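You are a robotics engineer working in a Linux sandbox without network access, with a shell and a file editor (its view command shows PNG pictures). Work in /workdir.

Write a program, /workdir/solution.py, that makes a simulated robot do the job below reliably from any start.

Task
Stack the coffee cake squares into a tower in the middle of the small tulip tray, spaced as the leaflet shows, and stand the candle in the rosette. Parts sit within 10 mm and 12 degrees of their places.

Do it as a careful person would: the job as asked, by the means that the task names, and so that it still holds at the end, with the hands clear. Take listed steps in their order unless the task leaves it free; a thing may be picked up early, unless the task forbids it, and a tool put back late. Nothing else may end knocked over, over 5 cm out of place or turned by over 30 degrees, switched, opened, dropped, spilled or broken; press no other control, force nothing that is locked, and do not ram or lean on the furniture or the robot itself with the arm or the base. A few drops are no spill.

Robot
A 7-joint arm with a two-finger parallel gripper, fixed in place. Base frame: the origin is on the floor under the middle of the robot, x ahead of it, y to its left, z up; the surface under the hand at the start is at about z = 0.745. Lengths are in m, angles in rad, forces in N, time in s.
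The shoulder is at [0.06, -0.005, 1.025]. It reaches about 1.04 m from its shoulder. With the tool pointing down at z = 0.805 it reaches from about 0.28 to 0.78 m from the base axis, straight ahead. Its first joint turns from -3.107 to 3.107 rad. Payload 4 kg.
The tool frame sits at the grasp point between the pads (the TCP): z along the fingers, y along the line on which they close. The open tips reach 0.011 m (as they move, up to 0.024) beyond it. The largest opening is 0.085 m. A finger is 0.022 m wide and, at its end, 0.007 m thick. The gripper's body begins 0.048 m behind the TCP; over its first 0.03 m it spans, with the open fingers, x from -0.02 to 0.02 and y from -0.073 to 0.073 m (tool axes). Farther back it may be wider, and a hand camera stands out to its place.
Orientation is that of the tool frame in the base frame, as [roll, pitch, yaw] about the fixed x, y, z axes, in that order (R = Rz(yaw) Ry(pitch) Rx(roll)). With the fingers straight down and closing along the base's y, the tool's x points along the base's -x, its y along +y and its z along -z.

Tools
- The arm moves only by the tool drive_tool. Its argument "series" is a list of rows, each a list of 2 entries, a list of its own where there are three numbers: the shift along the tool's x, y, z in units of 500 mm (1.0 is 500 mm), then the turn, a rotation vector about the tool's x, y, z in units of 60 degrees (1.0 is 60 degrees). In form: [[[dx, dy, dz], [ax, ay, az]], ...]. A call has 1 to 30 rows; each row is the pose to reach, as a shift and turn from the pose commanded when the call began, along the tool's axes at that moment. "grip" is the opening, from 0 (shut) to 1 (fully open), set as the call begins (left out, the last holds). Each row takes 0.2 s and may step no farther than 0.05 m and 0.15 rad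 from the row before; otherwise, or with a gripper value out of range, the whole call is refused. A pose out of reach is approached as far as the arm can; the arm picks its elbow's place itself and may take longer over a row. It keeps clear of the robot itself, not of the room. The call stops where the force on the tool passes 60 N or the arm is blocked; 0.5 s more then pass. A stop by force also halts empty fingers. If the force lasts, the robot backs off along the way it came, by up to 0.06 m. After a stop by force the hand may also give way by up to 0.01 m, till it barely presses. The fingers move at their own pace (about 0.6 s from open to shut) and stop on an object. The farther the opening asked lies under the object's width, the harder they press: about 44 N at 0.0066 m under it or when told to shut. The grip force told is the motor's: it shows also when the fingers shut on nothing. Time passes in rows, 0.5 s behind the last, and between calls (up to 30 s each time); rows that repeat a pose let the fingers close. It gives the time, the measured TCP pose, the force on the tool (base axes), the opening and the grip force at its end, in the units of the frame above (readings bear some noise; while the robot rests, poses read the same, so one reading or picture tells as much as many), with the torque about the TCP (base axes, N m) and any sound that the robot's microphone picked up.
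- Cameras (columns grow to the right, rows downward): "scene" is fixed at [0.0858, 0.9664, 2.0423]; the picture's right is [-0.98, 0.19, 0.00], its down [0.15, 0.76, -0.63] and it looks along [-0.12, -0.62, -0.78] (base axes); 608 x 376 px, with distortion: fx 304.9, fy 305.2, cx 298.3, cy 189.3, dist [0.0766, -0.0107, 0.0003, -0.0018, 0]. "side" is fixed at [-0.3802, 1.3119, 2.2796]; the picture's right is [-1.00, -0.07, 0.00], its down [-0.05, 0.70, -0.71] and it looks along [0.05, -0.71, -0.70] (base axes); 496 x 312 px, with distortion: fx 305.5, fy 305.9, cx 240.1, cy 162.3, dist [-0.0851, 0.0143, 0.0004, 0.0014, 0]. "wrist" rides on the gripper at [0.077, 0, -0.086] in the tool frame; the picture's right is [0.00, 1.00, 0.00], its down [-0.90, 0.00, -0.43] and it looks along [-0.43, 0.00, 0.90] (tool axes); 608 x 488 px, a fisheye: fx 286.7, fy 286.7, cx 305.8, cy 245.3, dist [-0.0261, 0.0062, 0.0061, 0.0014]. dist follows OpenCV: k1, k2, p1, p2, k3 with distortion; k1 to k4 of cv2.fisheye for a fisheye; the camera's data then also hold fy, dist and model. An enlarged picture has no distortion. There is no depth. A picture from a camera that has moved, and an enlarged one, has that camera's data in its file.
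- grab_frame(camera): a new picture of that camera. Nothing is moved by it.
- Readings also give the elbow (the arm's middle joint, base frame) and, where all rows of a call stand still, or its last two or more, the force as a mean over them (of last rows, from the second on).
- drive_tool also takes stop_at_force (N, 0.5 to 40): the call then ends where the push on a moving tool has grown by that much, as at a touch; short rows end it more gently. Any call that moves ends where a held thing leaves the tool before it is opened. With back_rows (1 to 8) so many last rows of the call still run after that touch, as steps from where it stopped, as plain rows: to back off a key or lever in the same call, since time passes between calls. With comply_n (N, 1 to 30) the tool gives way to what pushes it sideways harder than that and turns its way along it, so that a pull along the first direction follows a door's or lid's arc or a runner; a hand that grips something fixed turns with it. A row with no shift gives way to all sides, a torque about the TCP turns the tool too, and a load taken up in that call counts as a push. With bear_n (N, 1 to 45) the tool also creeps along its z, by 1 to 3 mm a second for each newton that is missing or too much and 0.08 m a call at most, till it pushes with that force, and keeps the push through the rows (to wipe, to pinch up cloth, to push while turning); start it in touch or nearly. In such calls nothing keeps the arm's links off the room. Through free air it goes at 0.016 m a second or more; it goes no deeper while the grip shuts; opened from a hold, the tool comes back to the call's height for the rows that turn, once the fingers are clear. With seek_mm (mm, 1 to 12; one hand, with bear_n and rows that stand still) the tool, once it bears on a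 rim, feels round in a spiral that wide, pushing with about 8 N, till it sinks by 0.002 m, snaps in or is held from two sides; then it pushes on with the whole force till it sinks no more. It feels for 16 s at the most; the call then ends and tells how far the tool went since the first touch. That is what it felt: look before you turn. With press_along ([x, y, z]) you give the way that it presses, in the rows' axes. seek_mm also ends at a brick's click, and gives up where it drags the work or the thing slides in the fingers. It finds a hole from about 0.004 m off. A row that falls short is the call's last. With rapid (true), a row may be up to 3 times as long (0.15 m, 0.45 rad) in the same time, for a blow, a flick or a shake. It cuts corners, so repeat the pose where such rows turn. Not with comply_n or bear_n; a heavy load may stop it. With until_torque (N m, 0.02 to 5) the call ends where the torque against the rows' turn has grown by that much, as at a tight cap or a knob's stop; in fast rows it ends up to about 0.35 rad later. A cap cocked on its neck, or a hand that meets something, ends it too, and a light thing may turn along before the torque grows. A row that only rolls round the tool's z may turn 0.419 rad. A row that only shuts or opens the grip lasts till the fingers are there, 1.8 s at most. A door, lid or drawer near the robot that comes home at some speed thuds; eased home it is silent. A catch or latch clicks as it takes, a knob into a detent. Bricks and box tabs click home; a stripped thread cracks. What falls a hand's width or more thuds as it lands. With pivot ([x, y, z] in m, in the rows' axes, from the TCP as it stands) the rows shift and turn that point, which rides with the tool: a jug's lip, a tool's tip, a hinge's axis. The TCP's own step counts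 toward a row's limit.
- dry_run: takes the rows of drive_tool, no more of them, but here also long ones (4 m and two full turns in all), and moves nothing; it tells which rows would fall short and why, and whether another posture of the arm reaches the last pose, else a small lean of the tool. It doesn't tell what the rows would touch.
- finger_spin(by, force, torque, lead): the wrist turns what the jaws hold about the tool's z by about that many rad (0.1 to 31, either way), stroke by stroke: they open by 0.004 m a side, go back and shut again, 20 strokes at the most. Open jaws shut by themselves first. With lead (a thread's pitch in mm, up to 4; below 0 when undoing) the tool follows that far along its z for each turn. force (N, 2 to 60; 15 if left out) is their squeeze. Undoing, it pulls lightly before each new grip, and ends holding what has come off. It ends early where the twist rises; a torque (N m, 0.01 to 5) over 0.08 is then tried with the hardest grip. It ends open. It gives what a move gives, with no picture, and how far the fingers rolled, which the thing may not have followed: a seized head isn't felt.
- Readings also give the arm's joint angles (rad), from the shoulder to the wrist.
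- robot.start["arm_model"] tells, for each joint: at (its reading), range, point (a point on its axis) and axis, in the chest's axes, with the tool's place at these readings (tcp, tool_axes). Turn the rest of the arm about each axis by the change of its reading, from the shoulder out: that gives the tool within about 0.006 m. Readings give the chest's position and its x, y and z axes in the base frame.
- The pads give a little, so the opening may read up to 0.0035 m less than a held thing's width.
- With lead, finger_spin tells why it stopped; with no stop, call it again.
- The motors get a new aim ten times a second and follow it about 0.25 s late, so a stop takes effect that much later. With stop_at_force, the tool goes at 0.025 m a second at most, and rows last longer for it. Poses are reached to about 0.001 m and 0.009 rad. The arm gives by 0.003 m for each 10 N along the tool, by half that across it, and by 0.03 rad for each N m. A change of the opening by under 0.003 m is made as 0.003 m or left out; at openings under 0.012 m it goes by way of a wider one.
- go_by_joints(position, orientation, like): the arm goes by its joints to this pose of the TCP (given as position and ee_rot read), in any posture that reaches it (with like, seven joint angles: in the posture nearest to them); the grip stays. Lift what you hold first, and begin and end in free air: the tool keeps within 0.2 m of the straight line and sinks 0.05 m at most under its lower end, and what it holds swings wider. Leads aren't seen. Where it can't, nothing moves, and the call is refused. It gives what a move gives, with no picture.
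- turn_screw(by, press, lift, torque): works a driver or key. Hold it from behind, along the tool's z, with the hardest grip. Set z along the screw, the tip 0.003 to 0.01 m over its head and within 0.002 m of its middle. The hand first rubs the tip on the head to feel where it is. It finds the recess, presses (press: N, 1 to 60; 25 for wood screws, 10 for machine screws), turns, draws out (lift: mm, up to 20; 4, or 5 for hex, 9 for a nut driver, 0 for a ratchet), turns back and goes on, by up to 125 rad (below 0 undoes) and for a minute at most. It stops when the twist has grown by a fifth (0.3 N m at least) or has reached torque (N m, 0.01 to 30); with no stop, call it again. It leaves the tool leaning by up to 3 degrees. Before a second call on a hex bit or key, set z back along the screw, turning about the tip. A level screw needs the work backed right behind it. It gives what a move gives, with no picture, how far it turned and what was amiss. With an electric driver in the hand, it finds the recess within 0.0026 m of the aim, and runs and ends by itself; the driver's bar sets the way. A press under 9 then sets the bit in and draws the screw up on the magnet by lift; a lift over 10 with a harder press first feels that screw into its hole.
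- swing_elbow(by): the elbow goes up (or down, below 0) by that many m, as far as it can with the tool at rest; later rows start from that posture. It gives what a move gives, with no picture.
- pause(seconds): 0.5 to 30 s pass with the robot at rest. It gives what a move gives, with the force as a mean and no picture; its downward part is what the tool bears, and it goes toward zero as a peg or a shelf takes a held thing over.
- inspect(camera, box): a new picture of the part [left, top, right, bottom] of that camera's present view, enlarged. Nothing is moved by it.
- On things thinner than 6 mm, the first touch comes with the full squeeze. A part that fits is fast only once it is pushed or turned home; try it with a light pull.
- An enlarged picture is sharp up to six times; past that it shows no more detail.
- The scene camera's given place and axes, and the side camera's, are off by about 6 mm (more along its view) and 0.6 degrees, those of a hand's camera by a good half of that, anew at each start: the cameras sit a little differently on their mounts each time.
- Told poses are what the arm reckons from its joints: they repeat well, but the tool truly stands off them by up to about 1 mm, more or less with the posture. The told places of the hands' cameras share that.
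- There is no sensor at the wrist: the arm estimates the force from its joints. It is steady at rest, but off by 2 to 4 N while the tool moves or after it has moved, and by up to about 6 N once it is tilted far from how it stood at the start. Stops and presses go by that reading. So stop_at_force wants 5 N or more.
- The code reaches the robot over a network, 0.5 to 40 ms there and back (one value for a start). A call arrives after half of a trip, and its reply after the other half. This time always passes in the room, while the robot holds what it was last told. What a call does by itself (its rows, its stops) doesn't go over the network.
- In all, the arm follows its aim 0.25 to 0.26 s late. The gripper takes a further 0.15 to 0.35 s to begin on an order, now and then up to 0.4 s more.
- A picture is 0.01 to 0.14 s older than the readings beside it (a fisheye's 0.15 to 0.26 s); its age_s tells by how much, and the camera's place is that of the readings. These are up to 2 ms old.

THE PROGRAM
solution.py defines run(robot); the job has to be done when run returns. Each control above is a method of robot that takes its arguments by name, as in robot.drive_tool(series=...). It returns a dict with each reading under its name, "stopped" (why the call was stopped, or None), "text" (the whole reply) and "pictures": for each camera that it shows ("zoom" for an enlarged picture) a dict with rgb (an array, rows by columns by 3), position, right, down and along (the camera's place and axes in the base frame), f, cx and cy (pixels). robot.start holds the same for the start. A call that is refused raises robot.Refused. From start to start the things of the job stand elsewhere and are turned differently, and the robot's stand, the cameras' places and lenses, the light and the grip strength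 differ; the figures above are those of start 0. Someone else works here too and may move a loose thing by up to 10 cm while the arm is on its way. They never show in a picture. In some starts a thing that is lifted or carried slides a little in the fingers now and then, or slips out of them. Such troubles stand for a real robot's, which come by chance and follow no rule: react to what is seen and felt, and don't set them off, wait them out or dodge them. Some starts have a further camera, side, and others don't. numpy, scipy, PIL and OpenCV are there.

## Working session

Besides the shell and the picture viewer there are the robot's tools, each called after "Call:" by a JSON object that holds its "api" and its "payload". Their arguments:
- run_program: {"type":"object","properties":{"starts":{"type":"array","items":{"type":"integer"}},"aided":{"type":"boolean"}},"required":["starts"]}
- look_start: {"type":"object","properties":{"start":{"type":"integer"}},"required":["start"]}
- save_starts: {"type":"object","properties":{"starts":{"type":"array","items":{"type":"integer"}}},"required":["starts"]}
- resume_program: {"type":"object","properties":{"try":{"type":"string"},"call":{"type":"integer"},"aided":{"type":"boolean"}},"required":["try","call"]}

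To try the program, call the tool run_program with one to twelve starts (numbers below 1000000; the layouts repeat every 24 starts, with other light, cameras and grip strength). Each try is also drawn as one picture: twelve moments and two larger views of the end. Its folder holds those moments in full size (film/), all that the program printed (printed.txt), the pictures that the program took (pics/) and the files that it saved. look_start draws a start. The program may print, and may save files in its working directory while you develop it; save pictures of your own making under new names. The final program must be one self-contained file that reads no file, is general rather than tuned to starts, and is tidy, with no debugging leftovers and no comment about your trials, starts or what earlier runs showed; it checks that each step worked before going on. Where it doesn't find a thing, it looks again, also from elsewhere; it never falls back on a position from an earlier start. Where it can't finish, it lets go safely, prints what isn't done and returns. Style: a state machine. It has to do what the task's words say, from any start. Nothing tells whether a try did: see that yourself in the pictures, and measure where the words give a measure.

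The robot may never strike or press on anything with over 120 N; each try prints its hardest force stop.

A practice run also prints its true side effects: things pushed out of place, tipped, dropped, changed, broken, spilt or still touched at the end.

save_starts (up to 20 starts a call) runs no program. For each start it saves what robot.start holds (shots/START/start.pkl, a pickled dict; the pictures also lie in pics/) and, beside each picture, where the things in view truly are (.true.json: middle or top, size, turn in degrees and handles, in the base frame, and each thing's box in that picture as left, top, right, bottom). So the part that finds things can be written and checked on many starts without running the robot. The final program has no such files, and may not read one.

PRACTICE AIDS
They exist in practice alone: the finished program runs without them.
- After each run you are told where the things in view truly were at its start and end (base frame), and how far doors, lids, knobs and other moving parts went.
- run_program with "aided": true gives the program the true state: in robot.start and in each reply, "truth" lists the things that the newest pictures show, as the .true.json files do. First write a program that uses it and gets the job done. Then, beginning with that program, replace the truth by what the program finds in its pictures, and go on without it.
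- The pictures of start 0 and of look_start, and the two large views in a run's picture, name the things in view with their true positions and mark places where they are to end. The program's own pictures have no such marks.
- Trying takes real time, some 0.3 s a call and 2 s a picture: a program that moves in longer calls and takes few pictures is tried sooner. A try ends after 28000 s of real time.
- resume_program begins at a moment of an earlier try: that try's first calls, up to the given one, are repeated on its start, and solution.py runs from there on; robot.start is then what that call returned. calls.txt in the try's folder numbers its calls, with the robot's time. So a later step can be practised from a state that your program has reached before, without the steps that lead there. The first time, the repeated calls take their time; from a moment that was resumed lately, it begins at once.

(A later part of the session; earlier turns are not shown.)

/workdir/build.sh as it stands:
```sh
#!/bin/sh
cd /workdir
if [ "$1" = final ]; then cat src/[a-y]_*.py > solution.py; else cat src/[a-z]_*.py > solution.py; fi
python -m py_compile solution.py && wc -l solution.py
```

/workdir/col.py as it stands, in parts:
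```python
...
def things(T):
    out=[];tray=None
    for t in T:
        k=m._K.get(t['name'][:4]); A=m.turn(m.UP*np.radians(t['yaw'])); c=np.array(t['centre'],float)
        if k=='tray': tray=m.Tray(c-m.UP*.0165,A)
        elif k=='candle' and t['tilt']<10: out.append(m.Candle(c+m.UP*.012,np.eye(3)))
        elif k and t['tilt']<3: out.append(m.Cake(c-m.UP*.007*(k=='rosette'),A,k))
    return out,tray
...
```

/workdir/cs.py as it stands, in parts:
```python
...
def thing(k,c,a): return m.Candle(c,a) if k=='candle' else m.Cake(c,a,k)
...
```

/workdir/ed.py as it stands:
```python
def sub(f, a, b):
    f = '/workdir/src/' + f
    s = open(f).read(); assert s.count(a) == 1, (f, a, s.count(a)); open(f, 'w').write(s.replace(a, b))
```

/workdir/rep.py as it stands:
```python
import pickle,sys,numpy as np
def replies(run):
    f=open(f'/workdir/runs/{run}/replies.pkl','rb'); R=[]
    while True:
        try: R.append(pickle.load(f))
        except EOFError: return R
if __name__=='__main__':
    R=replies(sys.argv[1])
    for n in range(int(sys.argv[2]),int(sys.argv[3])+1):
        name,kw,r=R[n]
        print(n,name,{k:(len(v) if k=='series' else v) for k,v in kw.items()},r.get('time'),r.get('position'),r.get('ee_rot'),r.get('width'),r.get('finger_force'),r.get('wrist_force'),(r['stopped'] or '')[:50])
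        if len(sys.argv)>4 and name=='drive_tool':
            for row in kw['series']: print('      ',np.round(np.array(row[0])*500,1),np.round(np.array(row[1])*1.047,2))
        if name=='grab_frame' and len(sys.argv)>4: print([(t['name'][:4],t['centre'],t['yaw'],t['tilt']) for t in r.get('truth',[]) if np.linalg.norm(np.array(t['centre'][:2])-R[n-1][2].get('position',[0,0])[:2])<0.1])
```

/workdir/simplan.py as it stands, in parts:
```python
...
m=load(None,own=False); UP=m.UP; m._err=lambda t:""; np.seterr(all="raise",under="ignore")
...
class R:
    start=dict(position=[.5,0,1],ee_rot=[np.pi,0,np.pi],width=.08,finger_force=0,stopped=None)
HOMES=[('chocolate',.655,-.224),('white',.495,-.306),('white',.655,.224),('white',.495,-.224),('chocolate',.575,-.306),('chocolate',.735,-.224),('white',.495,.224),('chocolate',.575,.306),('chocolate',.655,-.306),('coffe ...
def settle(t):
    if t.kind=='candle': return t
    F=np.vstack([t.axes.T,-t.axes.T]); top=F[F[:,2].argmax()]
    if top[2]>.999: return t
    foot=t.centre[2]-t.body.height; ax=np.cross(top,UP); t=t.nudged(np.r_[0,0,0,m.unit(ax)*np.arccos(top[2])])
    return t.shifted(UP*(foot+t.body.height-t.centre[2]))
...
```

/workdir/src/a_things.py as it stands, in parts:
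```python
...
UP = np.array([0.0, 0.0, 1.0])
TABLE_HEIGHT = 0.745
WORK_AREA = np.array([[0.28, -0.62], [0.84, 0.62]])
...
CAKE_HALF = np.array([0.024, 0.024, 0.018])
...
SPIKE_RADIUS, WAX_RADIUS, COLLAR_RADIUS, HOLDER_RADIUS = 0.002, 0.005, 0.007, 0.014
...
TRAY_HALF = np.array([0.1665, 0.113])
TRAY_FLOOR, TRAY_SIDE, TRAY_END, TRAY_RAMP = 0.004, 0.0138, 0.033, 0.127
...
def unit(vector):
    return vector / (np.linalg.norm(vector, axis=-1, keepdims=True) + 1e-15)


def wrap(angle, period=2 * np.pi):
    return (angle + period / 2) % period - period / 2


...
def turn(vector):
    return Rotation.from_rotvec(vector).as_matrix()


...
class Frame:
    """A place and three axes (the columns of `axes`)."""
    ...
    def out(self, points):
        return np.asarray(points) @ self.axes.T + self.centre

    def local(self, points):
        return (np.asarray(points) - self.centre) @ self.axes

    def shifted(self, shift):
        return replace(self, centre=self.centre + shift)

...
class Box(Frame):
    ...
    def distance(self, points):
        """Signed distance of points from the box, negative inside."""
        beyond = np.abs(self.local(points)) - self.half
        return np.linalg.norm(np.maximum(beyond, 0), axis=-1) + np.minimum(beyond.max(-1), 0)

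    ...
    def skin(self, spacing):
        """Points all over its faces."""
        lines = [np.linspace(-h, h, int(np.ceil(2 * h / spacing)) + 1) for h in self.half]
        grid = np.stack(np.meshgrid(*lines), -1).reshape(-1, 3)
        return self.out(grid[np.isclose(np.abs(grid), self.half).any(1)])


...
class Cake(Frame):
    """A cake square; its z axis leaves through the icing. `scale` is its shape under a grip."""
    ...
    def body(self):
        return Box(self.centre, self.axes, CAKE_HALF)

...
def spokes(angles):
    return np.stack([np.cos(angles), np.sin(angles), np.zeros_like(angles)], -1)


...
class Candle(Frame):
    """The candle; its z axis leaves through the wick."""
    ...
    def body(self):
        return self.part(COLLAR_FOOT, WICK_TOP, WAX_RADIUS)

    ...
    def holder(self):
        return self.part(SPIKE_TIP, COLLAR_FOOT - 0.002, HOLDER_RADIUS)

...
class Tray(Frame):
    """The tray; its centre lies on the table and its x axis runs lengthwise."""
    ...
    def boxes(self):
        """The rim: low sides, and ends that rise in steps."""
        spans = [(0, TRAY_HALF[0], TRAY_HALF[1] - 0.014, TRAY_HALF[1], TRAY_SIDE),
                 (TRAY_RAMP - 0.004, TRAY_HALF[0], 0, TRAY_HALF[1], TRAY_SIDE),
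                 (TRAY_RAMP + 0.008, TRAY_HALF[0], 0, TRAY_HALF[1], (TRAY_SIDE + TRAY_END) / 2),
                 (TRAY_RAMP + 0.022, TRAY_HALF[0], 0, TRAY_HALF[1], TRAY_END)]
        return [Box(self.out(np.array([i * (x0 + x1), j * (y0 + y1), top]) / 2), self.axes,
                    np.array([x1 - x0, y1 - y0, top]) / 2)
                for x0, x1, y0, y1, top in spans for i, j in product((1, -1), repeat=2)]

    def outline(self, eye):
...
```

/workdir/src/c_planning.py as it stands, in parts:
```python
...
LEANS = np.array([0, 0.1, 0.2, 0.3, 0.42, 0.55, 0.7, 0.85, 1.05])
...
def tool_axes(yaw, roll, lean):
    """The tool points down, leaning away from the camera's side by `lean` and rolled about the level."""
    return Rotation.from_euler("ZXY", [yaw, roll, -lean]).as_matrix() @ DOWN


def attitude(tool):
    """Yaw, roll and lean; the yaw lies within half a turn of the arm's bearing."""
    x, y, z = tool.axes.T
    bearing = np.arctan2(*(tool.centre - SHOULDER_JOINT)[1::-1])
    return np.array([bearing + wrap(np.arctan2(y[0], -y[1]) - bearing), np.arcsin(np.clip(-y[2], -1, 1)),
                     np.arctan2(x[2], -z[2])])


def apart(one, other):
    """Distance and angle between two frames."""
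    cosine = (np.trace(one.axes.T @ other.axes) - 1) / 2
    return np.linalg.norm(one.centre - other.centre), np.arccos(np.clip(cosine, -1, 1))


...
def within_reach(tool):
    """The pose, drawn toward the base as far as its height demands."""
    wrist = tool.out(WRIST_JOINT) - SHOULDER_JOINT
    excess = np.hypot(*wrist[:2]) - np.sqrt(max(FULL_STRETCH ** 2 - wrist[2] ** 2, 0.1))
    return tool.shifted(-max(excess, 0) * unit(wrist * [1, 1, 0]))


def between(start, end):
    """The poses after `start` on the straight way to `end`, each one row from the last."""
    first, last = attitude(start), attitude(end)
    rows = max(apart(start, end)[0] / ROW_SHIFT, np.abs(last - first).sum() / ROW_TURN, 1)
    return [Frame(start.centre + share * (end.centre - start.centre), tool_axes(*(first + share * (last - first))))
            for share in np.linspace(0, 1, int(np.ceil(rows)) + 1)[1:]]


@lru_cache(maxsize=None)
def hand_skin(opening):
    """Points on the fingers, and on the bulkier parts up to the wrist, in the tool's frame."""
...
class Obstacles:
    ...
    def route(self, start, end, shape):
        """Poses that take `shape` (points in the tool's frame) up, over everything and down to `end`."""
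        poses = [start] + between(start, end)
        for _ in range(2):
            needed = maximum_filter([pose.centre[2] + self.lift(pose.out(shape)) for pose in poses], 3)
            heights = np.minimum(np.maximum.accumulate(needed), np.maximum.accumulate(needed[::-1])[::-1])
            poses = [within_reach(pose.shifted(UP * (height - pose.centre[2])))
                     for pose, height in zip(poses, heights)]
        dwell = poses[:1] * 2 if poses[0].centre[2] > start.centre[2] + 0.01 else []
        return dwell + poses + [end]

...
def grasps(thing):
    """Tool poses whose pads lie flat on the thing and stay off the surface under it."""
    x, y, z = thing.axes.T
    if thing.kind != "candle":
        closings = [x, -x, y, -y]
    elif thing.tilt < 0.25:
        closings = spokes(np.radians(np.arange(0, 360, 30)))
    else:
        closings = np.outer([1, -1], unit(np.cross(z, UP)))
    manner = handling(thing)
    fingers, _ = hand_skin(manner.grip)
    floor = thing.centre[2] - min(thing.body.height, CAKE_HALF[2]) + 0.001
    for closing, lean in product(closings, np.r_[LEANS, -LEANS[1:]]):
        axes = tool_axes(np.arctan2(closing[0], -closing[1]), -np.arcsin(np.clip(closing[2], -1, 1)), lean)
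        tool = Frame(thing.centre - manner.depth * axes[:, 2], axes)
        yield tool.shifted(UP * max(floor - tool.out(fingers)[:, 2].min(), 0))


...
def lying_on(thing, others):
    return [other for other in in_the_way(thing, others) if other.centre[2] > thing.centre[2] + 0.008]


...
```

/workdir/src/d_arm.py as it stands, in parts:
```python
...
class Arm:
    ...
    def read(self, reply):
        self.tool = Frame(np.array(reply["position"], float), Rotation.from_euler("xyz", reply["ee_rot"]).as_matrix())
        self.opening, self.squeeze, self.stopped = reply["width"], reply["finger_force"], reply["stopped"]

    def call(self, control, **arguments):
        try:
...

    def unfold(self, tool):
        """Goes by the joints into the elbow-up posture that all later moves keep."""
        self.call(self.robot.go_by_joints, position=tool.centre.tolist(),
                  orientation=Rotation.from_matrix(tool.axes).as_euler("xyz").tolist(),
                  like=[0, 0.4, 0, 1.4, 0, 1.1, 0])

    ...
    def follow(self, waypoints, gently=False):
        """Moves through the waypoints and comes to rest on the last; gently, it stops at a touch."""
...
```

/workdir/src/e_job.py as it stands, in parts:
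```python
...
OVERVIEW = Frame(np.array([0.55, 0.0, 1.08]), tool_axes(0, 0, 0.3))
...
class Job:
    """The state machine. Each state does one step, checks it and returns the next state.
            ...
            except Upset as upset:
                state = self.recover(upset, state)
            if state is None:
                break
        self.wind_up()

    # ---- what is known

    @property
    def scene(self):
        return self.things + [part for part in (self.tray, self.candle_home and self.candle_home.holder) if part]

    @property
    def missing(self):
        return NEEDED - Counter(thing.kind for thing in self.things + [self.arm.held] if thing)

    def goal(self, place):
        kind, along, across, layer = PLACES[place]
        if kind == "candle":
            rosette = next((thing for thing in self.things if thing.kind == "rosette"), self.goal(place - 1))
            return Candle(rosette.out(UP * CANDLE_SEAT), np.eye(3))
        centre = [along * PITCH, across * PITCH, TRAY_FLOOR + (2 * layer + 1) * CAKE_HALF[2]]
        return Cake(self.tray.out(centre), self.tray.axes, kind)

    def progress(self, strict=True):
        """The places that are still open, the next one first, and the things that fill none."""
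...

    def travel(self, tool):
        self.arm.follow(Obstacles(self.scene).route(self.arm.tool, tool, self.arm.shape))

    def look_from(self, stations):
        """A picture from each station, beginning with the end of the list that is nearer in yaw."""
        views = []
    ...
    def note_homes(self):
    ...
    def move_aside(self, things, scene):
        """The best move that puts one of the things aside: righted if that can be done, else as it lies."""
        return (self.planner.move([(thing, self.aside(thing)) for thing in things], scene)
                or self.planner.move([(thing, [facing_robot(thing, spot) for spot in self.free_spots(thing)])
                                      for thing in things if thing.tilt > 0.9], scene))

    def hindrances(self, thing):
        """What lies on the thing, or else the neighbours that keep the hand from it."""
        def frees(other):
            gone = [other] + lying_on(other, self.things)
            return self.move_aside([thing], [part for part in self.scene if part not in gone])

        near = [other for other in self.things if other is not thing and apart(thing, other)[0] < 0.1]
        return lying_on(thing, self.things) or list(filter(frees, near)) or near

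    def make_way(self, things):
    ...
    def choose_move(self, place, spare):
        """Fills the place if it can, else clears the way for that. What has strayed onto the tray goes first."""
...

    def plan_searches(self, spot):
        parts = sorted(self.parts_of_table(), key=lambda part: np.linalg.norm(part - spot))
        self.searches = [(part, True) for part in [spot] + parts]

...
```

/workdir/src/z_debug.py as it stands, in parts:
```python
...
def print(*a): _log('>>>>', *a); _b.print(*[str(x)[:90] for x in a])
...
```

```bash
cd /workdir && rm -rf src_bak3 && cp -r src src_bak3 && python - <<'E'
from ed import sub
sub('c_planning.py','''@lru_cache(maxsize=None)
def hand_skin(opening):''','''def leaning_less(pose, ends):
    """The pose, the more upright the farther it has turned from both ends, so that the wrist does not flip."""
    yaw, roll, lean = attitude(pose)
    most = max(0.2, *(abs(end_lean) - abs(end_yaw - yaw) for end_yaw, _, end_lean in map(attitude, ends)))
    return replace(pose, axes=tool_axes(yaw, roll, np.clip(lean, -most - 0.25, most)))


@lru_cache(maxsize=None)
def hand_skin(opening):''')
sub('c_planning.py','''        poses = [start] + between(start, end)
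''','''        poses = [start] + [leaning_less(pose, (start, end)) for pose in between(start, end)]
''')
sub('d_arm.py','''        self.opening, self.squeeze, self.stopped = reply["width"], reply["finger_force"], reply["stopped"]
''','''        self.opening, self.squeeze, self.stopped = reply["width"], reply["finger_force"], reply["stopped"]
        *_, self.wrist_bend, self.wrist_roll = reply["joint angles"]
''')
sub('d_arm.py','''    def unfold(self, tool):''','''    @property
    def contorted(self):
        """Whether the wrist has rolled to its end or, with nothing held, has flipped over."""
        return abs(self.wrist_roll) > 3 or self.wrist_bend < 0 and not self.held

    def unfold(self, tool):''')
sub('e_job.py','''    def travel(self, tool):
''','''    def travel(self, tool):
        if self.arm.contorted:
            self.arm.follow([within_reach(self.arm.tool.shifted(UP * (OVERVIEW.centre - self.arm.tool.centre)))])
            self.arm.unfold(OVERVIEW)
''')
sub('e_job.py','''    def plan_searches(self, spot):
''','''    def plan_searches(self, spot):
        spot = np.r_[np.clip(spot[:2], *WORK_AREA), TABLE_HEIGHT]
''')
sub('e_job.py','''        def frees(other):
            gone = [other] + lying_on(other, self.things)
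            return self.move_aside([thing], [part for part in self.scene if part not in gone])

        near = [other for other in self.things if other is not thing and apart(thing, other)[0] < 0.1]
        return lying_on(thing, self.things) or list(filter(frees, near)) or near
''','''        def free_without(others):
            gone = others + [top for other in others for top in lying_on(other, self.things)]
            return self.move_aside([thing], [part for part in self.scene if part not in gone])

        near = [other for other in self.things if other is not thing and apart(thing, other)[0] < 0.1]
        return (lying_on(thing, self.things) or [other for other in near if free_without([other])]
                or (near if free_without(near) else []))
''')
E
python - <<'E'
from rep import replies
R=replies('036_start3003')
print({n:('joint angles' in r) for n,k,r in R})
E
```

```text
{'start': True, 'go_by_joints': True, 'drive_tool': True, 'grab_frame': False, 'pause': True}
```

```bash
cd /workdir && python - <<'E'
from ed import sub
sub('a_things.py','''        spans = [(0, TRAY_HALF[0], TRAY_HALF[1] - 0.014, TRAY_HALF[1], TRAY_SIDE),
                 (TRAY_RAMP - 0.004, TRAY_HALF[0], 0, TRAY_HALF[1], TRAY_SIDE),
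                 (TRAY_RAMP + 0.008, TRAY_HALF[0], 0, TRAY_HALF[1], (TRAY_SIDE + TRAY_END) / 2),
                 (TRAY_RAMP + 0.022, TRAY_HALF[0], 0, TRAY_HALF[1], TRAY_END)]
        return [Box(self.out(np.array([i * (x0 + x1), j * (y0 + y1), top]) / 2), self.axes,
                    np.array([x1 - x0, y1 - y0, top]) / 2)
                for x0, x1, y0, y1, top in spans for i, j in product((1, -1), repeat=2)]
''','''        length, width = TRAY_HALF
        steps = np.linspace([TRAY_RAMP - 0.005, 2 * TRAY_FLOOR], [length - 0.008, TRAY_END], 6)
        spans = [(-length, width - 0.014, TRAY_SIDE)] + [(x, -width, top) for x, top in steps]
        return [Box(self.out(np.array([side * (length + x), side * (width + y), top]) / 2), self.axes,
                    np.array([length - x, width - y, top]) / 2) for x, y, top in spans for side in (1, -1)]
''')
E
./build.sh; cat > simcand.py <<'E'
"""Belief-space test: the candle has fallen."""
from simplan import *
def ramp_h(j,p):
    l=np.abs(j.tray.local(p)); 
    if l[0]<.1665 and l[1]<.113: return .745+max(np.interp(l[0],[.12,.1665],[.004,.033]),np.interp(l[1],[.099,.113],[.004,.0138]))
    y0=j.tray.centre[1]
    return .755 if abs(p[1]-y0)>.185 and p[0]>.45 else .745
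def lay(j,xy,yaw):
    # lowest resting line over the height field
    d=m.spokes(np.array(yaw)); best=None
    S=np.array([-.053,-.044,-.035,-.0315,-.02,-.01,0,.01,.0235,.034]); Rr=np.array([.002,.002,.007,.007,.005,.005,.005,.005,.005,.001])
    for sl in np.linspace(-.7,.7,57):
        ax=np.cos(sl)*d+np.sin(sl)*UP
        z=max(ramp_h(j,np.r_[xy,0]+s*ax)+r/np.cos(sl)-s*ax[2] for s,r in zip(S,Rr))
        if best is None or z-.005*ax[2]<best[0]: best=(z-.005*ax[2],z,ax)
    _,z,ax=best; x=m.unit(np.cross(UP,ax))
    return m.Candle(np.r_[xy,z],np.array([x,np.cross(ax,x),ax]).T)
def trial(seed,verbose=False):
    rs=np.random.default_rng(seed); j=m.Job(R); y0=rs.uniform(-.06,.04)
    j.tray=m.Tray(np.array([rs.uniform(.575,.595),y0,.745]),m.turn(UP*(np.pi/2+rs.uniform(-.07,.07))))
    j.things=[m.Cake(np.array([x,y+y0,.773]),m.turn(UP*rs.uniform(-.1,.1)),k) for k,x,y in HOMES]+[m.Candle(np.array([.735,y0-.306,.811]),np.eye(3))]
    j.note_homes(); j.things=[]
    for p in range(14): j.things.append(j.goal(p).shifted(np.r_[rs.normal(0,.001,2),0]))
    for _ in range(5000):
        s=rs.random(); xy=(1-s)*np.array([.735,y0-.306])+s*j.tray.centre[:2]+rs.normal(0,.04,2)
        if xy[0]>.76: continue
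        t=lay(j,xy,rs.uniform(0,6.3))
        if min(b.distance(t.body.skin(.006)).min() for o in j.things for b in o.boxes)>.0005 and j.candle_home.holder.distance(t.body.skin(.006)).min()>0: break
    j.things.append(t); desc='%d: at %s tilt %.0f yaw %.0f'%(seed,j.tray.local(t.centre)*1e3,np.degrees(t.tilt),np.degrees(m.wrap(np.arctan2(*t.axes[1::-1,2])-j.tray.yaw))); t0=time.time(); moves=0
    while True:
        op,sp=j.progress()
        if not op: return True,moves-1,desc,time.time()-t0
        if j.detours>12: return False,'loop',desc,time.time()-t0
        j.choose_move(op[0],sp)
        if not j.move: return False,'none after %d'%moves,desc,time.time()-t0
        mv=j.move; moves+=1
        if verbose: print('  ',op[0],j.place,mv.thing.kind,mv.thing.centre*1e3,'t%.0f'%np.degrees(mv.thing.tilt),'->',mv.goal.centre*1e3,'t%.0f'%np.degrees(mv.goal.tilt),np.round(m.attitude(mv.grasp),2).tolist(),np.round(m.attitude(mv.drop),2).tolist(),'%.2f'%mv.cost)
        j.things.remove(mv.thing); g=mv.goal
        j.things.append(lay(j,g.centre[:2],np.arctan2(*g.axes[1::-1,2])) if g.kind=='candle' and g.tilt>.3 else settle(g))
if __name__=='__main__':
    if sys.argv[1]=='-v':
        for s in sys.argv[2:]: print(trial(int(s),True))
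    else:
        C=collections.Counter()
        for s in range(int(sys.argv[1]),int(sys.argv[2])):
            ok,extra,desc,dt=trial(s); C[extra if ok else 'fail']+=1
            if not ok or extra>2: print(ok,extra,desc,'%.0fs'%dt,flush=True)
        print(dict(C))
E
nproc; (timeout 500 python simcand.py 0 40 > v/c1.txt &  timeout 500 python simcand.py 40 80 > v/c2.txt; wait); cat v/c1.txt v/c2.txt
```

```text
1689 solution.py
2Traceback (most recent call last):
Traceback (most recent call last):
  File "/workdir/simcand.py", line 46, in <module>
    ok,extra,desc,dt=trial(s); C[extra if ok else 'fail']+=1
                     ~~~~~^^^
  File "/workdir/simcand.py", line 19, in trial
    rs=np.random.default_rng(seed); j=m.Job(R); y0=rs.uniform(-.06,.04)
                                      ~~~~~^^^
  File "sol", line 1219, in __init__
  File "sol", line 1065, in __init__
  File "sol", line 1070, in read
KeyError: 'joint angles'
  File "/workdir/simcand.py", line 46, in <module>
    ok,extra,desc,dt=trial(s); C[extra if ok else 'fail']+=1
                     ~~~~~^^^
  File "/workdir/simcand.py", line 19, in trial
    rs=np.random.default_rng(seed); j=m.Job(R); y0=rs.uniform(-.06,.04)
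                                      ~~~~~^^^
  File "sol", line 1219, in __init__
  File "sol", line 1065, in __init__
  File "sol", line 1070, in read
KeyError: 'joint angles'
```

```bash
cd /workdir && sed -i 's/stopped=None)$/stopped=None,**{"joint angles":[0,0,0,1,0,1,0]})/' simplan.py && export OMP_NUM_THREADS=1 OPENBLAS_NUM_THREADS=1; (timeout 550 python simcand.py 0 40 > v/c1.txt &  timeout 550 python simcand.py 40 80 > v/c2.txt; wait); cat v/c1.txt v/c2.txt
```

```text
False none after 0 8: at [-110.1 -107.5   15.1] tilt 77 yaw 74 0s
False none after 0 11: at [-284.  -123.8   16.2] tilt 91 yaw -28 0s
False none after 0 13: at [-174.2  -70.6   22.3] tilt 127 yaw 109 0s
False none after 0 14: at [-166.3 -121.6    9.3] tilt 87 yaw 157 0s
False none after 0 15: at [-149.9  -36.8   28.2] tilt 116 yaw 39 1s
False none after 0 23: at [-175.2  -43.1    6.2] tilt 91 yaw -89 0s
True 7 27: at [-91.8 -98.2  13.8] tilt 101 yaw 138 3s
True 7 32: at [-93.6 -41.8  10.2] tilt 91 yaw -91 2s
False none after 0 33: at [-296.6 -155.8   16.2] tilt 91 yaw 176 0s
False none after 0 37: at [-358.9 -169.9   16.2] tilt 91 yaw 172 0s
{0: 18, 1: 12, 'fail': 8, 7: 2}
False none after 0 48: at [-184.1  -94.9   13.3] tilt 80 yaw -109 0s
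False none after 0 50: at [-142.4  -69.3   24.3] tilt 110 yaw 59 0s
False none after 0 59: at [-124.6   36.4   14.3] tilt 101 yaw 70 0s
False none after 0 61: at [-134.7  -26.9   19.9] tilt 116 yaw -45 1s
False none after 0 64: at [-174.5  -92.1    6.2] tilt 91 yaw 96 0s
False none after 0 67: at [-138.4   26.8   21.5] tilt 100 yaw 77 0s
False none after 0 76: at [-182.4  -49.5   10.4] tilt 103 yaw 78 0s
False none after 0 79: at [-167.8  -63.6   30.2] tilt 113 yaw -153 0s
{0: 22, 1: 10, 'fail': 8}
```

```bash
cd /workdir && python - <<'E'
from ed import sub
sub('c_planning.py','''    x, y, z = thing.axes.T
    if thing.kind != "candle":''','''    x, y, z = thing.axes.T
    spots, upward, overlap_limit = [thing.centre], UP, CAKE_HALF[2] - 0.001
    if thing.kind != "candle":''')
sub('c_planning.py','''        closings = np.outer([1, -1], unit(np.cross(z, UP)))
''','''        closings = np.outer([1, -1], unit(np.cross(z, UP)))
        spots, upward, overlap_limit = thing.out(np.outer([0, -0.016, 0.016], UP)), unit(UP - z[2] * z), WAX_RADIUS
''')
sub('c_planning.py','''    floor = thing.centre[2] - min(thing.body.height, CAKE_HALF[2]) + 0.001
    for closing, lean in product(closings, np.r_[LEANS, -LEANS[1:]]):''','''    for spot, closing, lean in product(spots, closings, np.r_[LEANS, -LEANS[1:]]):''')
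sub('c_planning.py','''        tool = Frame(thing.centre - manner.depth * axes[:, 2], axes)
        yield tool.shifted(UP * max(floor - tool.out(fingers)[:, 2].min(), 0))
''','''        tool = Frame(spot - manner.depth * axes[:, 2], axes)
        yield tool.shifted(upward * max(((spot - tool.out(fingers)) @ upward).max() - overlap_limit, 0))
''')
E
sed -i 's/overlap_limit/deepest/g' src/c_planning.py; ./build.sh; export OMP_NUM_THREADS=1 OPENBLAS_NUM_THREADS=1; (timeout 550 python simcand.py 0 40 > v/c1.txt &  timeout 550 python simcand.py 40 80 > v/c2.txt; wait); cat v/c1.txt v/c2.txt
```

```text
1690 solution.py
False none after 0 11: at [-284.  -123.8   16.2] tilt 91 yaw -28 0s
False none after 0 23: at [-175.2  -43.1    6.2] tilt 91 yaw -89 0s
True 7 32: at [-93.6 -41.8  10.2] tilt 91 yaw -91 3s
False none after 0 33: at [-296.6 -155.8   16.2] tilt 91 yaw 176 0s
False none after 0 37: at [-358.9 -169.9   16.2] tilt 91 yaw 172 0s
{0: 22, 1: 13, 'fail': 4, 7: 1}
False none after 0 64: at [-174.5  -92.1    6.2] tilt 91 yaw 96 0s
{0: 27, 1: 12, 'fail': 1}
```

```bash
cd /workdir && diff -r src_bak3 src; export OMP_NUM_THREADS=1 OPENBLAS_NUM_THREADS=1; (timeout 550 python simplan.py 0 100 > v/c1.txt &  timeout 550 python simplan.py 100 200 > v/c2.txt; wait); cat v/c1.txt v/c2.txt
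```

```text
diff -r src_bak3/a_things.py src/a_things.py
277,283c277,281
<         spans = [(0, TRAY_HALF[0], TRAY_HALF[1] - 0.014, TRAY_HALF[1], TRAY_SIDE),
<                  (TRAY_RAMP - 0.004, TRAY_HALF[0], 0, TRAY_HALF[1], TRAY_SIDE),
<                  (TRAY_RAMP + 0.008, TRAY_HALF[0], 0, TRAY_HALF[1], (TRAY_SIDE + TRAY_END) / 2),
<                  (TRAY_RAMP + 0.022, TRAY_HALF[0], 0, TRAY_HALF[1], TRAY_END)]
<         return [Box(self.out(np.array([i * (x0 + x1), j * (y0 + y1), top]) / 2), self.axes,
<                     np.array([x1 - x0, y1 - y0, top]) / 2)
<                 for x0, x1, y0, y1, top in spans for i, j in product((1, -1), repeat=2)]
---
>         length, width = TRAY_HALF
>         steps = np.linspace([TRAY_RAMP - 0.005, 2 * TRAY_FLOOR], [length - 0.008, TRAY_END], 6)
>         spans = [(-length, width - 0.014, TRAY_SIDE)] + [(x, -width, top) for x, top in steps]
>         return [Box(self.out(np.array([side * (length + x), side * (width + y), top]) / 2), self.axes,
>                     np.array([length - x, width - y, top]) / 2) for x, y, top in spans for side in (1, -1)]
diff -r src_bak3/c_planning.py src/c_planning.py
99a100,106
> def leaning_less(pose, ends):
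>     """The pose, the more upright the farther it has turned from both ends, so that the wrist does not flip."""
>     yaw, roll, lean = attitude(pose)
>     most = max(0.2, *(abs(end_lean) - abs(end_yaw - yaw) for end_yaw, _, end_lean in map(attitude, ends)))
>     return replace(pose, axes=tool_axes(yaw, roll, np.clip(lean, -most - 0.25, most)))
> 
> 
143c150
<         poses = [start] + between(start, end)
---
>         poses = [start] + [leaning_less(pose, (start, end)) for pose in between(start, end)]
169a177
>     spots, upward, deepest = [thing.centre], UP, CAKE_HALF[2] - 0.001
175a184
>         spots, upward, deepest = thing.out(np.outer([0, -0.016, 0.016], UP)), unit(UP - z[2] * z), WAX_RADIUS
178,179c187
<     floor = thing.centre[2] - min(thing.body.height, CAKE_HALF[2]) + 0.001
<     for closing, lean in product(closings, np.r_[LEANS, -LEANS[1:]]):
---
>     for spot, closing, lean in product(spots, closings, np.r_[LEANS, -LEANS[1:]]):
181,182c189,190
<         tool = Frame(thing.centre - manner.depth * axes[:, 2], axes)
<         yield tool.shifted(UP * max(floor - tool.out(fingers)[:, 2].min(), 0))
---
>         tool = Frame(spot - manner.depth * axes[:, 2], axes)
>         yield tool.shifted(upward * max(((spot - tool.out(fingers)) @ upward).max() - deepest, 0))
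diff -r src_bak3/d_arm.py src/d_arm.py
28a29
>         *_, self.wrist_bend, self.wrist_roll = reply["joint angles"]
47a49,53
> 
>     @property
>     def contorted(self):
>         """Whether the wrist has rolled to its end or, with nothing held, has flipped over."""
>         return abs(self.wrist_roll) > 3 or self.wrist_bend < 0 and not self.held
diff -r src_bak3/e_job.py src/e_job.py
101a102,104
>         if self.arm.contorted:
>             self.arm.follow([within_reach(self.arm.tool.shifted(UP * (OVERVIEW.centre - self.arm.tool.centre)))])
>             self.arm.unfold(OVERVIEW)
202,203c205,206
<         def frees(other):
<             gone = [other] + lying_on(other, self.things)
---
>         def free_without(others):
>             gone = others + [top for other in others for top in lying_on(other, self.things)]
207c210,211
<         return lying_on(thing, self.things) or list(filter(frees, near)) or near
---
>         return (lying_on(thing, self.things) or [other for other in near if free_without([other])]
>                 or (near if free_without(near) else []))
270a275
>         spot = np.r_[np.clip(spot[:2], *WORK_AREA), TABLE_HEIGHT]
True 13 9: n=14 candle at [-53.5  32.4  10.4] tip 1.6 yaw -89 18s
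True 5 38: n=5 white at [-57.8   4.7  22. ] tip 3.1 yaw 180 9s
True 7 41: n=14 candle at [-99.2  23.9  10.4] tip 1.6 yaw -173 4s
{np.int64(0): 50, np.int64(1): 30, np.int64(3): 12, np.int64(2): 4, np.int64(13): 1, np.int64(5): 1, np.int64(7): 1, np.int64(-1): 1}
True 9 135: n=14 candle at [-100.8   10.4   10.4] tip 1.6 yaw -9 6s
True 7 171: n=14 candle at [29.8 14.2 10.4] tip 1.6 yaw -179 2s
{np.int64(1): 29, np.int64(0): 55, np.int64(2): 8, np.int64(9): 1, np.int64(3): 6, np.int64(7): 1}
```

Call:
{"api": "run_program", "payload": {"starts": [3001,3003,3100,3101], "aided": true}}

```text
start 3001: the program ran to its end; ended at 817 s after 548 calls; force stops 0; side effects: none; picture: runs/037_start3001/film.png
truly, at the start (base frame, m): small tulip tray middle [0.59, -0.061, 0.761], turned -94.0 degrees; chocolate-topped cake square middle [0.65, -0.288, 0.773], turned -86.0 degrees; white-iced cake square middle [0.493, -0.374, 0.773], turned -92.0 degrees; white-iced cake square middle [0.655, 0.164, 0.773], turned -91.0 degrees; white-iced cake square middle [0.49, -0.292, 0.773], turned -82.0 degrees; chocolate-topped cake square middle [0.573, -0.372, 0.773], turned -83.0 degrees; chocolate-topped cake square middle [0.73, -0.286, 0.773], turned -84.0 degrees; white-iced cake square middle [0.495, 0.164, 0.773], turned -91.0 degrees; chocolate-topped cake square middle [0.575, 0.246, 0.773], turned -90.0 degrees; chocolate-topped cake square middle [0.653, -0.37, 0.773], turned -86.0 degrees; coffee-iced cake square middle [0.575, 0.164, 0.773], turned -96.0 degrees; coffee-iced cake square middle [0.495, 0.246, 0.773], turned -89.0 degrees; coffee-iced cake square middle [0.735, 0.246, 0.773], turned -93.0 degrees; coffee-iced cake square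 middle [0.57, -0.29, 0.773], turned -83.0 degrees; rosette cake square middle [0.655, 0.246, 0.78], turned -96.0 degrees; birthday candle middle [0.733, -0.368, 0.798], turned -88.0 degrees
truly, at the end (base frame, m): small tulip tray middle [0.59, -0.061, 0.761], turned -94.0 degrees; chocolate-topped cake square middle [0.53, 0.008, 0.767], turned -95.0 degrees; white-iced cake square middle [0.584, -0.127, 0.767], turned -94.0 degrees; white-iced cake square middle [0.605, 0.02, 0.767], turned -98.0 degrees; white-iced cake square middle [0.525, -0.056, 0.767], turned -94.0 degrees; chocolate-topped cake square middle [0.658, -0.001, 0.767], turned -94.0 degrees; chocolate-topped cake square middle [0.648, -0.129, 0.767], turned -5.0 degrees; white-iced cake square middle [0.657, -0.064, 0.767], turned 86.0 degrees; chocolate-topped cake square middle [0.588, -0.061, 0.767], turned -95.0 degrees; chocolate-topped cake square middle [0.52, -0.119, 0.767], turned -4.0 degrees; coffee-iced cake square middle [0.491, -0.373, 0.773], turned -135.0 degrees; coffee-iced cake square middle [0.594, 0.074, 0.785], turned -94.0 degrees; coffee-iced cake square middle [0.735, 0.246, 0.773], turned -93.0 degrees; coffee-iced cake square middle [0.57, -0.29, 0.773], turned -83.0 degrees; rosette cake square middle [0.655, 0.246, 0.78], turned -96.0 degrees; birthday candle middle [0.733, -0.368, 0.798], turned -88.0 degrees
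carry: the chocolate square slipped out of the fingers
carry: the chocolate square slipped out of the fingers
approach: the chocolate square is not where it was expected
carry: the coffee square slipped out of the fingers
approach: the arm was stopped (stopped in row 1: the force on the tool changed by as much 
approach: the arm was stopped (stopped in row 1: the force on the tool changed by as much 
approach: the arm was stopped (stopped in row 1: the force on the tool changed by as much 
approach: the arm was stopped (stopped in row 1: the force on the tool changed by as much 
approach: the arm was stopped (stopped in row 1: the force on the tool changed by as much 
Not done: white in layer 1, coffee in layer 2, coffee in layer 2, coffee in layer 2, coffe

start 3003: the program ran to its end; ended at 1117 s after 743 calls; force stops 0; side effects: none; picture: runs/037_start3003/film.png
truly, at the start (base frame, m): small tulip tray middle [0.576, 0.035, 0.761], turned -87.0 degrees; chocolate-topped cake square middle [0.652, -0.192, 0.773], turned -88.0 degrees; white-iced cake square middle [0.492, -0.274, 0.773], turned -94.0 degrees; white-iced cake square middle [0.649, 0.263, 0.773], turned -93.0 degrees; white-iced cake square middle [0.492, -0.192, 0.773], turned -83.0 degrees; chocolate-topped cake square middle [0.572, -0.274, 0.773], turned -84.0 degrees; chocolate-topped cake square middle [0.732, -0.192, 0.773], turned -85.0 degrees; white-iced cake square middle [0.489, 0.269, 0.773], turned -94.0 degrees; chocolate-topped cake square middle [0.573, 0.348, 0.773], turned -92.0 degrees; chocolate-topped cake square middle [0.652, -0.274, 0.773], turned -88.0 degrees; coffee-iced cake square middle [0.569, 0.266, 0.773], turned -99.0 degrees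; coffee-iced cake square middle [0.493, 0.351, 0.773], turned -92.0 degrees; coffee-iced cake square middle [0.732, 0.341, 0.773], turned -96.0 degrees; coffee-iced cake square middle [0.572, -0.192, 0.773], turned -85.0 degrees; rosette cake square middle [0.652, 0.345, 0.78], turned -98.0 degrees; birthday candle middle [0.732, -0.274, 0.798], turned -90.0 degrees
truly, at the end (base frame, m): small tulip tray middle [0.576, 0.035, 0.761], turned -87.0 degrees; chocolate-topped cake square middle [0.574, 0.034, 0.767], turned -87.0 degrees; white-iced cake square middle [0.57, 0.102, 0.767], turned -87.0 degrees; white-iced cake square middle [0.578, -0.031, 0.767], turned -87.0 degrees; white-iced cake square middle [0.641, 0.037, 0.767], turned 3.0 degrees; chocolate-topped cake square middle [0.514, -0.033, 0.767], turned -87.0 degrees; chocolate-topped cake square middle [0.507, 0.096, 0.767], turned 3.0 degrees; white-iced cake square middle [0.511, 0.031, 0.767], turned -86.0 degrees; chocolate-topped cake square middle [0.634, 0.103, 0.767], turned -87.0 degrees; chocolate-topped cake square middle [0.642, -0.025, 0.767], turned -87.0 degrees; coffee-iced cake square middle [0.545, 0.001, 0.803], turned -86.0 degrees; coffee-iced cake square middle [0.606, 0.067, 0.803], turned 2.0 degrees; coffee-iced cake square middle [0.539, 0.068, 0.803], turned 93.0 degrees; coffee-iced cake square middle [0.608, 0.005, 0.803], turned -177.0 degrees; rosette cake square middle [0.616, 0.067, 0.846], turned -88.0 degrees; birthday candle middle [0.732, -0.274, 0.798], turned -90.0 degrees
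carry: the chocolate square slipped out of the fingers
carry: the chocolate square slipped out of the fingers
carry: the coffee square slipped out of the fingers
approach: the coffee square is not where it was expected
grip: the coffee square slipped out of the fingers
carry: the coffee square slipped out of the fingers
carry: the rosette square slipped out of the fingers
Not done: coffee in layer 2, rosette in layer 3, candle in layer 4

start 3100: the program ran to its end; ended at 2016 s after 1182 calls; force stops 0; side effects: none; picture: runs/037_start3100/film.png
truly, at the start (base frame, m): small tulip tray middle [0.578, -0.061, 0.761], turned -89.0 degrees; chocolate-topped cake square middle [0.655, -0.284, 0.773], turned -88.0 degrees; white-iced cake square middle [0.495, -0.366, 0.773], turned -94.0 degrees; white-iced cake square middle [0.655, 0.164, 0.773], turned -91.0 degrees; white-iced cake square middle [0.495, -0.284, 0.773], turned -83.0 degrees; chocolate-topped cake square middle [0.575, -0.366, 0.773], turned -84.0 degrees; chocolate-topped cake square middle [0.735, -0.284, 0.773], turned -85.0 degrees; white-iced cake square middle [0.495, 0.164, 0.773], turned -92.0 degrees; chocolate-topped cake square middle [0.575, 0.246, 0.773], turned -90.0 degrees; chocolate-topped cake square middle [0.655, -0.366, 0.773], turned -88.0 degrees; coffee-iced cake square middle [0.575, 0.164, 0.773], turned -96.0 degrees; coffee-iced cake square middle [0.495, 0.246, 0.773], turned -89.0 degrees; coffee-iced cake square middle [0.735, 0.246, 0.773], turned -93.0 degrees; coffee-iced cake square middle [0.575, -0.284, 0.773], turned -85.0 degrees; rosette cake square middle [0.648, 0.268, 0.78], turned 157.0 degrees; birthday candle middle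 [0.735, -0.366, 0.798], turned -90.0 degrees
truly, at the end (base frame, m): small tulip tray middle [0.578, -0.061, 0.761], turned -89.0 degrees; chocolate-topped cake square middle [0.643, -0.125, 0.767], turned -88.0 degrees; white-iced cake square middle [0.644, -0.059, 0.767], turned -178.0 degrees; white-iced cake square middle [0.578, -0.129, 0.767], turned -87.0 degrees; white-iced cake square middle [0.513, -0.062, 0.767], turned -179.0 degrees; chocolate-topped cake square middle [0.512, -0.126, 0.767], turned -87.0 degrees; chocolate-topped cake square middle [0.512, 0.001, 0.767], turned -89.0 degrees; white-iced cake square middle [0.576, 0.005, 0.767], turned -89.0 degrees; chocolate-topped cake square middle [0.577, -0.06, 0.767], turned -89.0 degrees; chocolate-topped cake square middle [0.64, 0.004, 0.767], turned -88.0 degrees; coffee-iced cake square middle [0.611, -0.092, 0.803], turned -178.0 degrees; coffee-iced cake square middle [0.544, -0.09, 0.803], turned -88.0 degrees; coffee-iced cake square middle [0.545, -0.028, 0.803], turned -89.0 degrees; coffee-iced cake square middle [0.608, -0.027, 0.803], turned -88.0 degrees; rosette cake square middle [0.577, -0.061, 0.846], turned 92.0 degrees; birthday candle middle [0.663, 0.267, 0.761], turned 90.0 degrees
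approach: the chocolate square is not where it was expected
carry: the coffee square slipped out of the fingers
carry: the rosette square slipped out of the fingers
approach: the chocolate square is not where it was expected
carry: the candle slipped out of the fingers
approach: the arm was stopped (stopped in row 2: the force on the tool changed by as much 
approach: the arm was stopped (stopped in row 2: the force on the tool changed by as much 
lower: the rosette square is not where it was expected
lower: the rosette square is not where it was expected
lower: the rosette square is not where it was expected
lower: the rosette square is not where it was expected
lower: the rosette square is not where it was expected
lower: the rosette square is not where it was expected
lower: the rosette square is not where it was expected
lower: the rosette square is not where it was expected
lower: the rosette square is not where it was expected
lower: the rosette square is not where it was expected
lower: the rosette square is not where it was expected
lower: the rosette square is not where it was expected
lower: the rosette square is not where it was expected
lower: the rosette square is not where it was expected
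lower: the rosette square is not where it was expected
lower: the rosette square is not where it was expected
lower: the rosette square is not where it was expected
lower: the rosette square is not where it was expected
lower: the rosette square is not where it was expected
carry: there is no way to set the candle down
carry: there is no way to set the candle down
carry: there is no way to set the candle down
carry: there is no way to set the candle down
carry: there is no way to set the candle down
carry: there is no way to set the candle down
carry: there is no way to set the candle down
carry: there is no way to set the candle down
carry: there is no way to set the candle down
carry: there is no way to set the candle down
carry: there is no way to set the candle down
carry: there is no way to set the candle down
carry: there is no way to set the candle down
carry: there is no way to set the candle down
carry: there is no way to set the candle down
Not done: candle in layer 4

start 3101: the program ran to its end; ended at 2039 s after 1297 calls; force stops 0; side effects: none; picture: runs/037_start3101/film.png
truly, at the start (base frame, m): small tulip tray middle [0.581, -0.06, 0.761], turned -93.0 degrees; chocolate-topped cake square middle [0.653, -0.296, 0.773], turned -92.0 degrees; white-iced cake square middle [0.488, -0.367, 0.773], turned -97.0 degrees; white-iced cake square middle [0.655, 0.164, 0.773], turned -91.0 degrees; white-iced cake square middle [0.493, -0.285, 0.773], turned -87.0 degrees; chocolate-topped cake square middle [0.568, -0.372, 0.773], turned -88.0 degrees; chocolate-topped cake square middle [0.733, -0.301, 0.773], turned -89.0 degrees; white-iced cake square middle [0.495, 0.164, 0.773], turned -91.0 degrees; chocolate-topped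 cake square middle [0.579, 0.23, 0.773], turned 89.0 degrees; chocolate-topped cake square middle [0.648, -0.377, 0.773], turned -91.0 degrees; coffee-iced cake square middle [0.575, 0.164, 0.773], turned -96.0 degrees; coffee-iced cake square middle [0.495, 0.246, 0.773], turned -89.0 degrees; coffee-iced cake square middle [0.735, 0.246, 0.773], turned -93.0 degrees; coffee-iced cake square middle [0.573, -0.29, 0.773], turned -88.0 degrees; rosette cake square middle [0.655, 0.246, 0.78], turned -96.0 degrees; candle board middle [0.61, -0.334, 0.759], turned -94.0 degrees
truly, at the end (base frame, m): small tulip tray middle [0.581, -0.062, 0.761], turned -93.0 degrees; chocolate-topped cake square middle [0.58, -0.062, 0.767], turned -93.0 degrees; white-iced cake square middle [0.514, -0.058, 0.767], turned 178.0 degrees; white-iced cake square middle [0.584, 0.004, 0.767], turned -93.0 degrees; white-iced cake square middle [0.647, -0.064, 0.767], turned 177.0 degrees; chocolate-topped cake square middle [0.521, 0.008, 0.767], turned -93.0 degrees; chocolate-topped cake square middle [0.643, -0.127, 0.767], turned -95.0 degrees; white-iced cake square middle [0.576, -0.124, 0.767], turned -91.0 degrees; chocolate-topped cake square middle [0.513, -0.122, 0.767], turned -3.0 degrees; chocolate-topped cake square middle [0.647, -0.001, 0.767], turned -93.0 degrees; coffee-iced cake square middle [0.55, -0.028, 0.803], turned -93.0 degrees; coffee-iced cake square middle [0.614, -0.031, 0.803], turned -93.0 degrees; coffee-iced cake square middle [0.611, -0.095, 0.803], turned -93.0 degrees; coffee-iced cake square middle [0.546, -0.092, 0.803], turned 177.0 degrees; rosette cake square middle [0.581, -0.06, 0.846], turned 177.0 degrees; birthday candle middle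 [0.608, -0.179, 0.755], turned -93.0 degrees
carry: the coffee square slipped out of the fingers
carry: the rosette square slipped out of the fingers
carry: the candle slipped out of the fingers
approach: the candle is not where it was expected
approach: the arm was stopped (stopped in row 3: the force on the tool changed by as much 
grip: the candle slipped out of the fingers
lower: the rosette square is not where it was expected
lower: the rosette square is not where it was expected
lower: the rosette square is not where it was expected
lower: the rosette square is not where it was expected
lower: the rosette square is not where it was expected
lower: the rosette square is not where it was expected
lower: the rosette square is not where it was expected
lower: the rosette square is not where it was expected
lower: the rosette square is not where it was expected
lower: the rosette square is not where it was expected
lower: the rosette square is not where it was expected
lower: the arm was stopped (stopped in row 4: the force on the tool changed by as much as 
approach: the candle is not where it was expected
lower: the rosette square is not where it was expected
lower: the rosette square is not where it was expected
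lower: the rosette square is not where it was expected
check: the candle is not where it was expected
approach: the arm was stopped (stopped in row 2: the force on the tool changed by as much 
lower: the tray has moved
carry: there is no way to set the candle down
carry: there is no way to set the candle down
carry: there is no way to set the candle down
carry: there is no way to set the candle down
carry: there is no way to set the candle down
carry: there is no way to set the candle down
carry: there is no way to set the candle down
carry: there is no way to set the candle down
carry: there is no way to set the candle down
carry: there is no way to set the candle down
carry: there is no way to set the candle down
carry: there is no way to set the candle down
carry: there is no way to set the candle down
carry: there is no way to set the candle down
carry: there is no way to set the candle down
carry: there is no way to set the candle down
Not done: candle in layer 4
```

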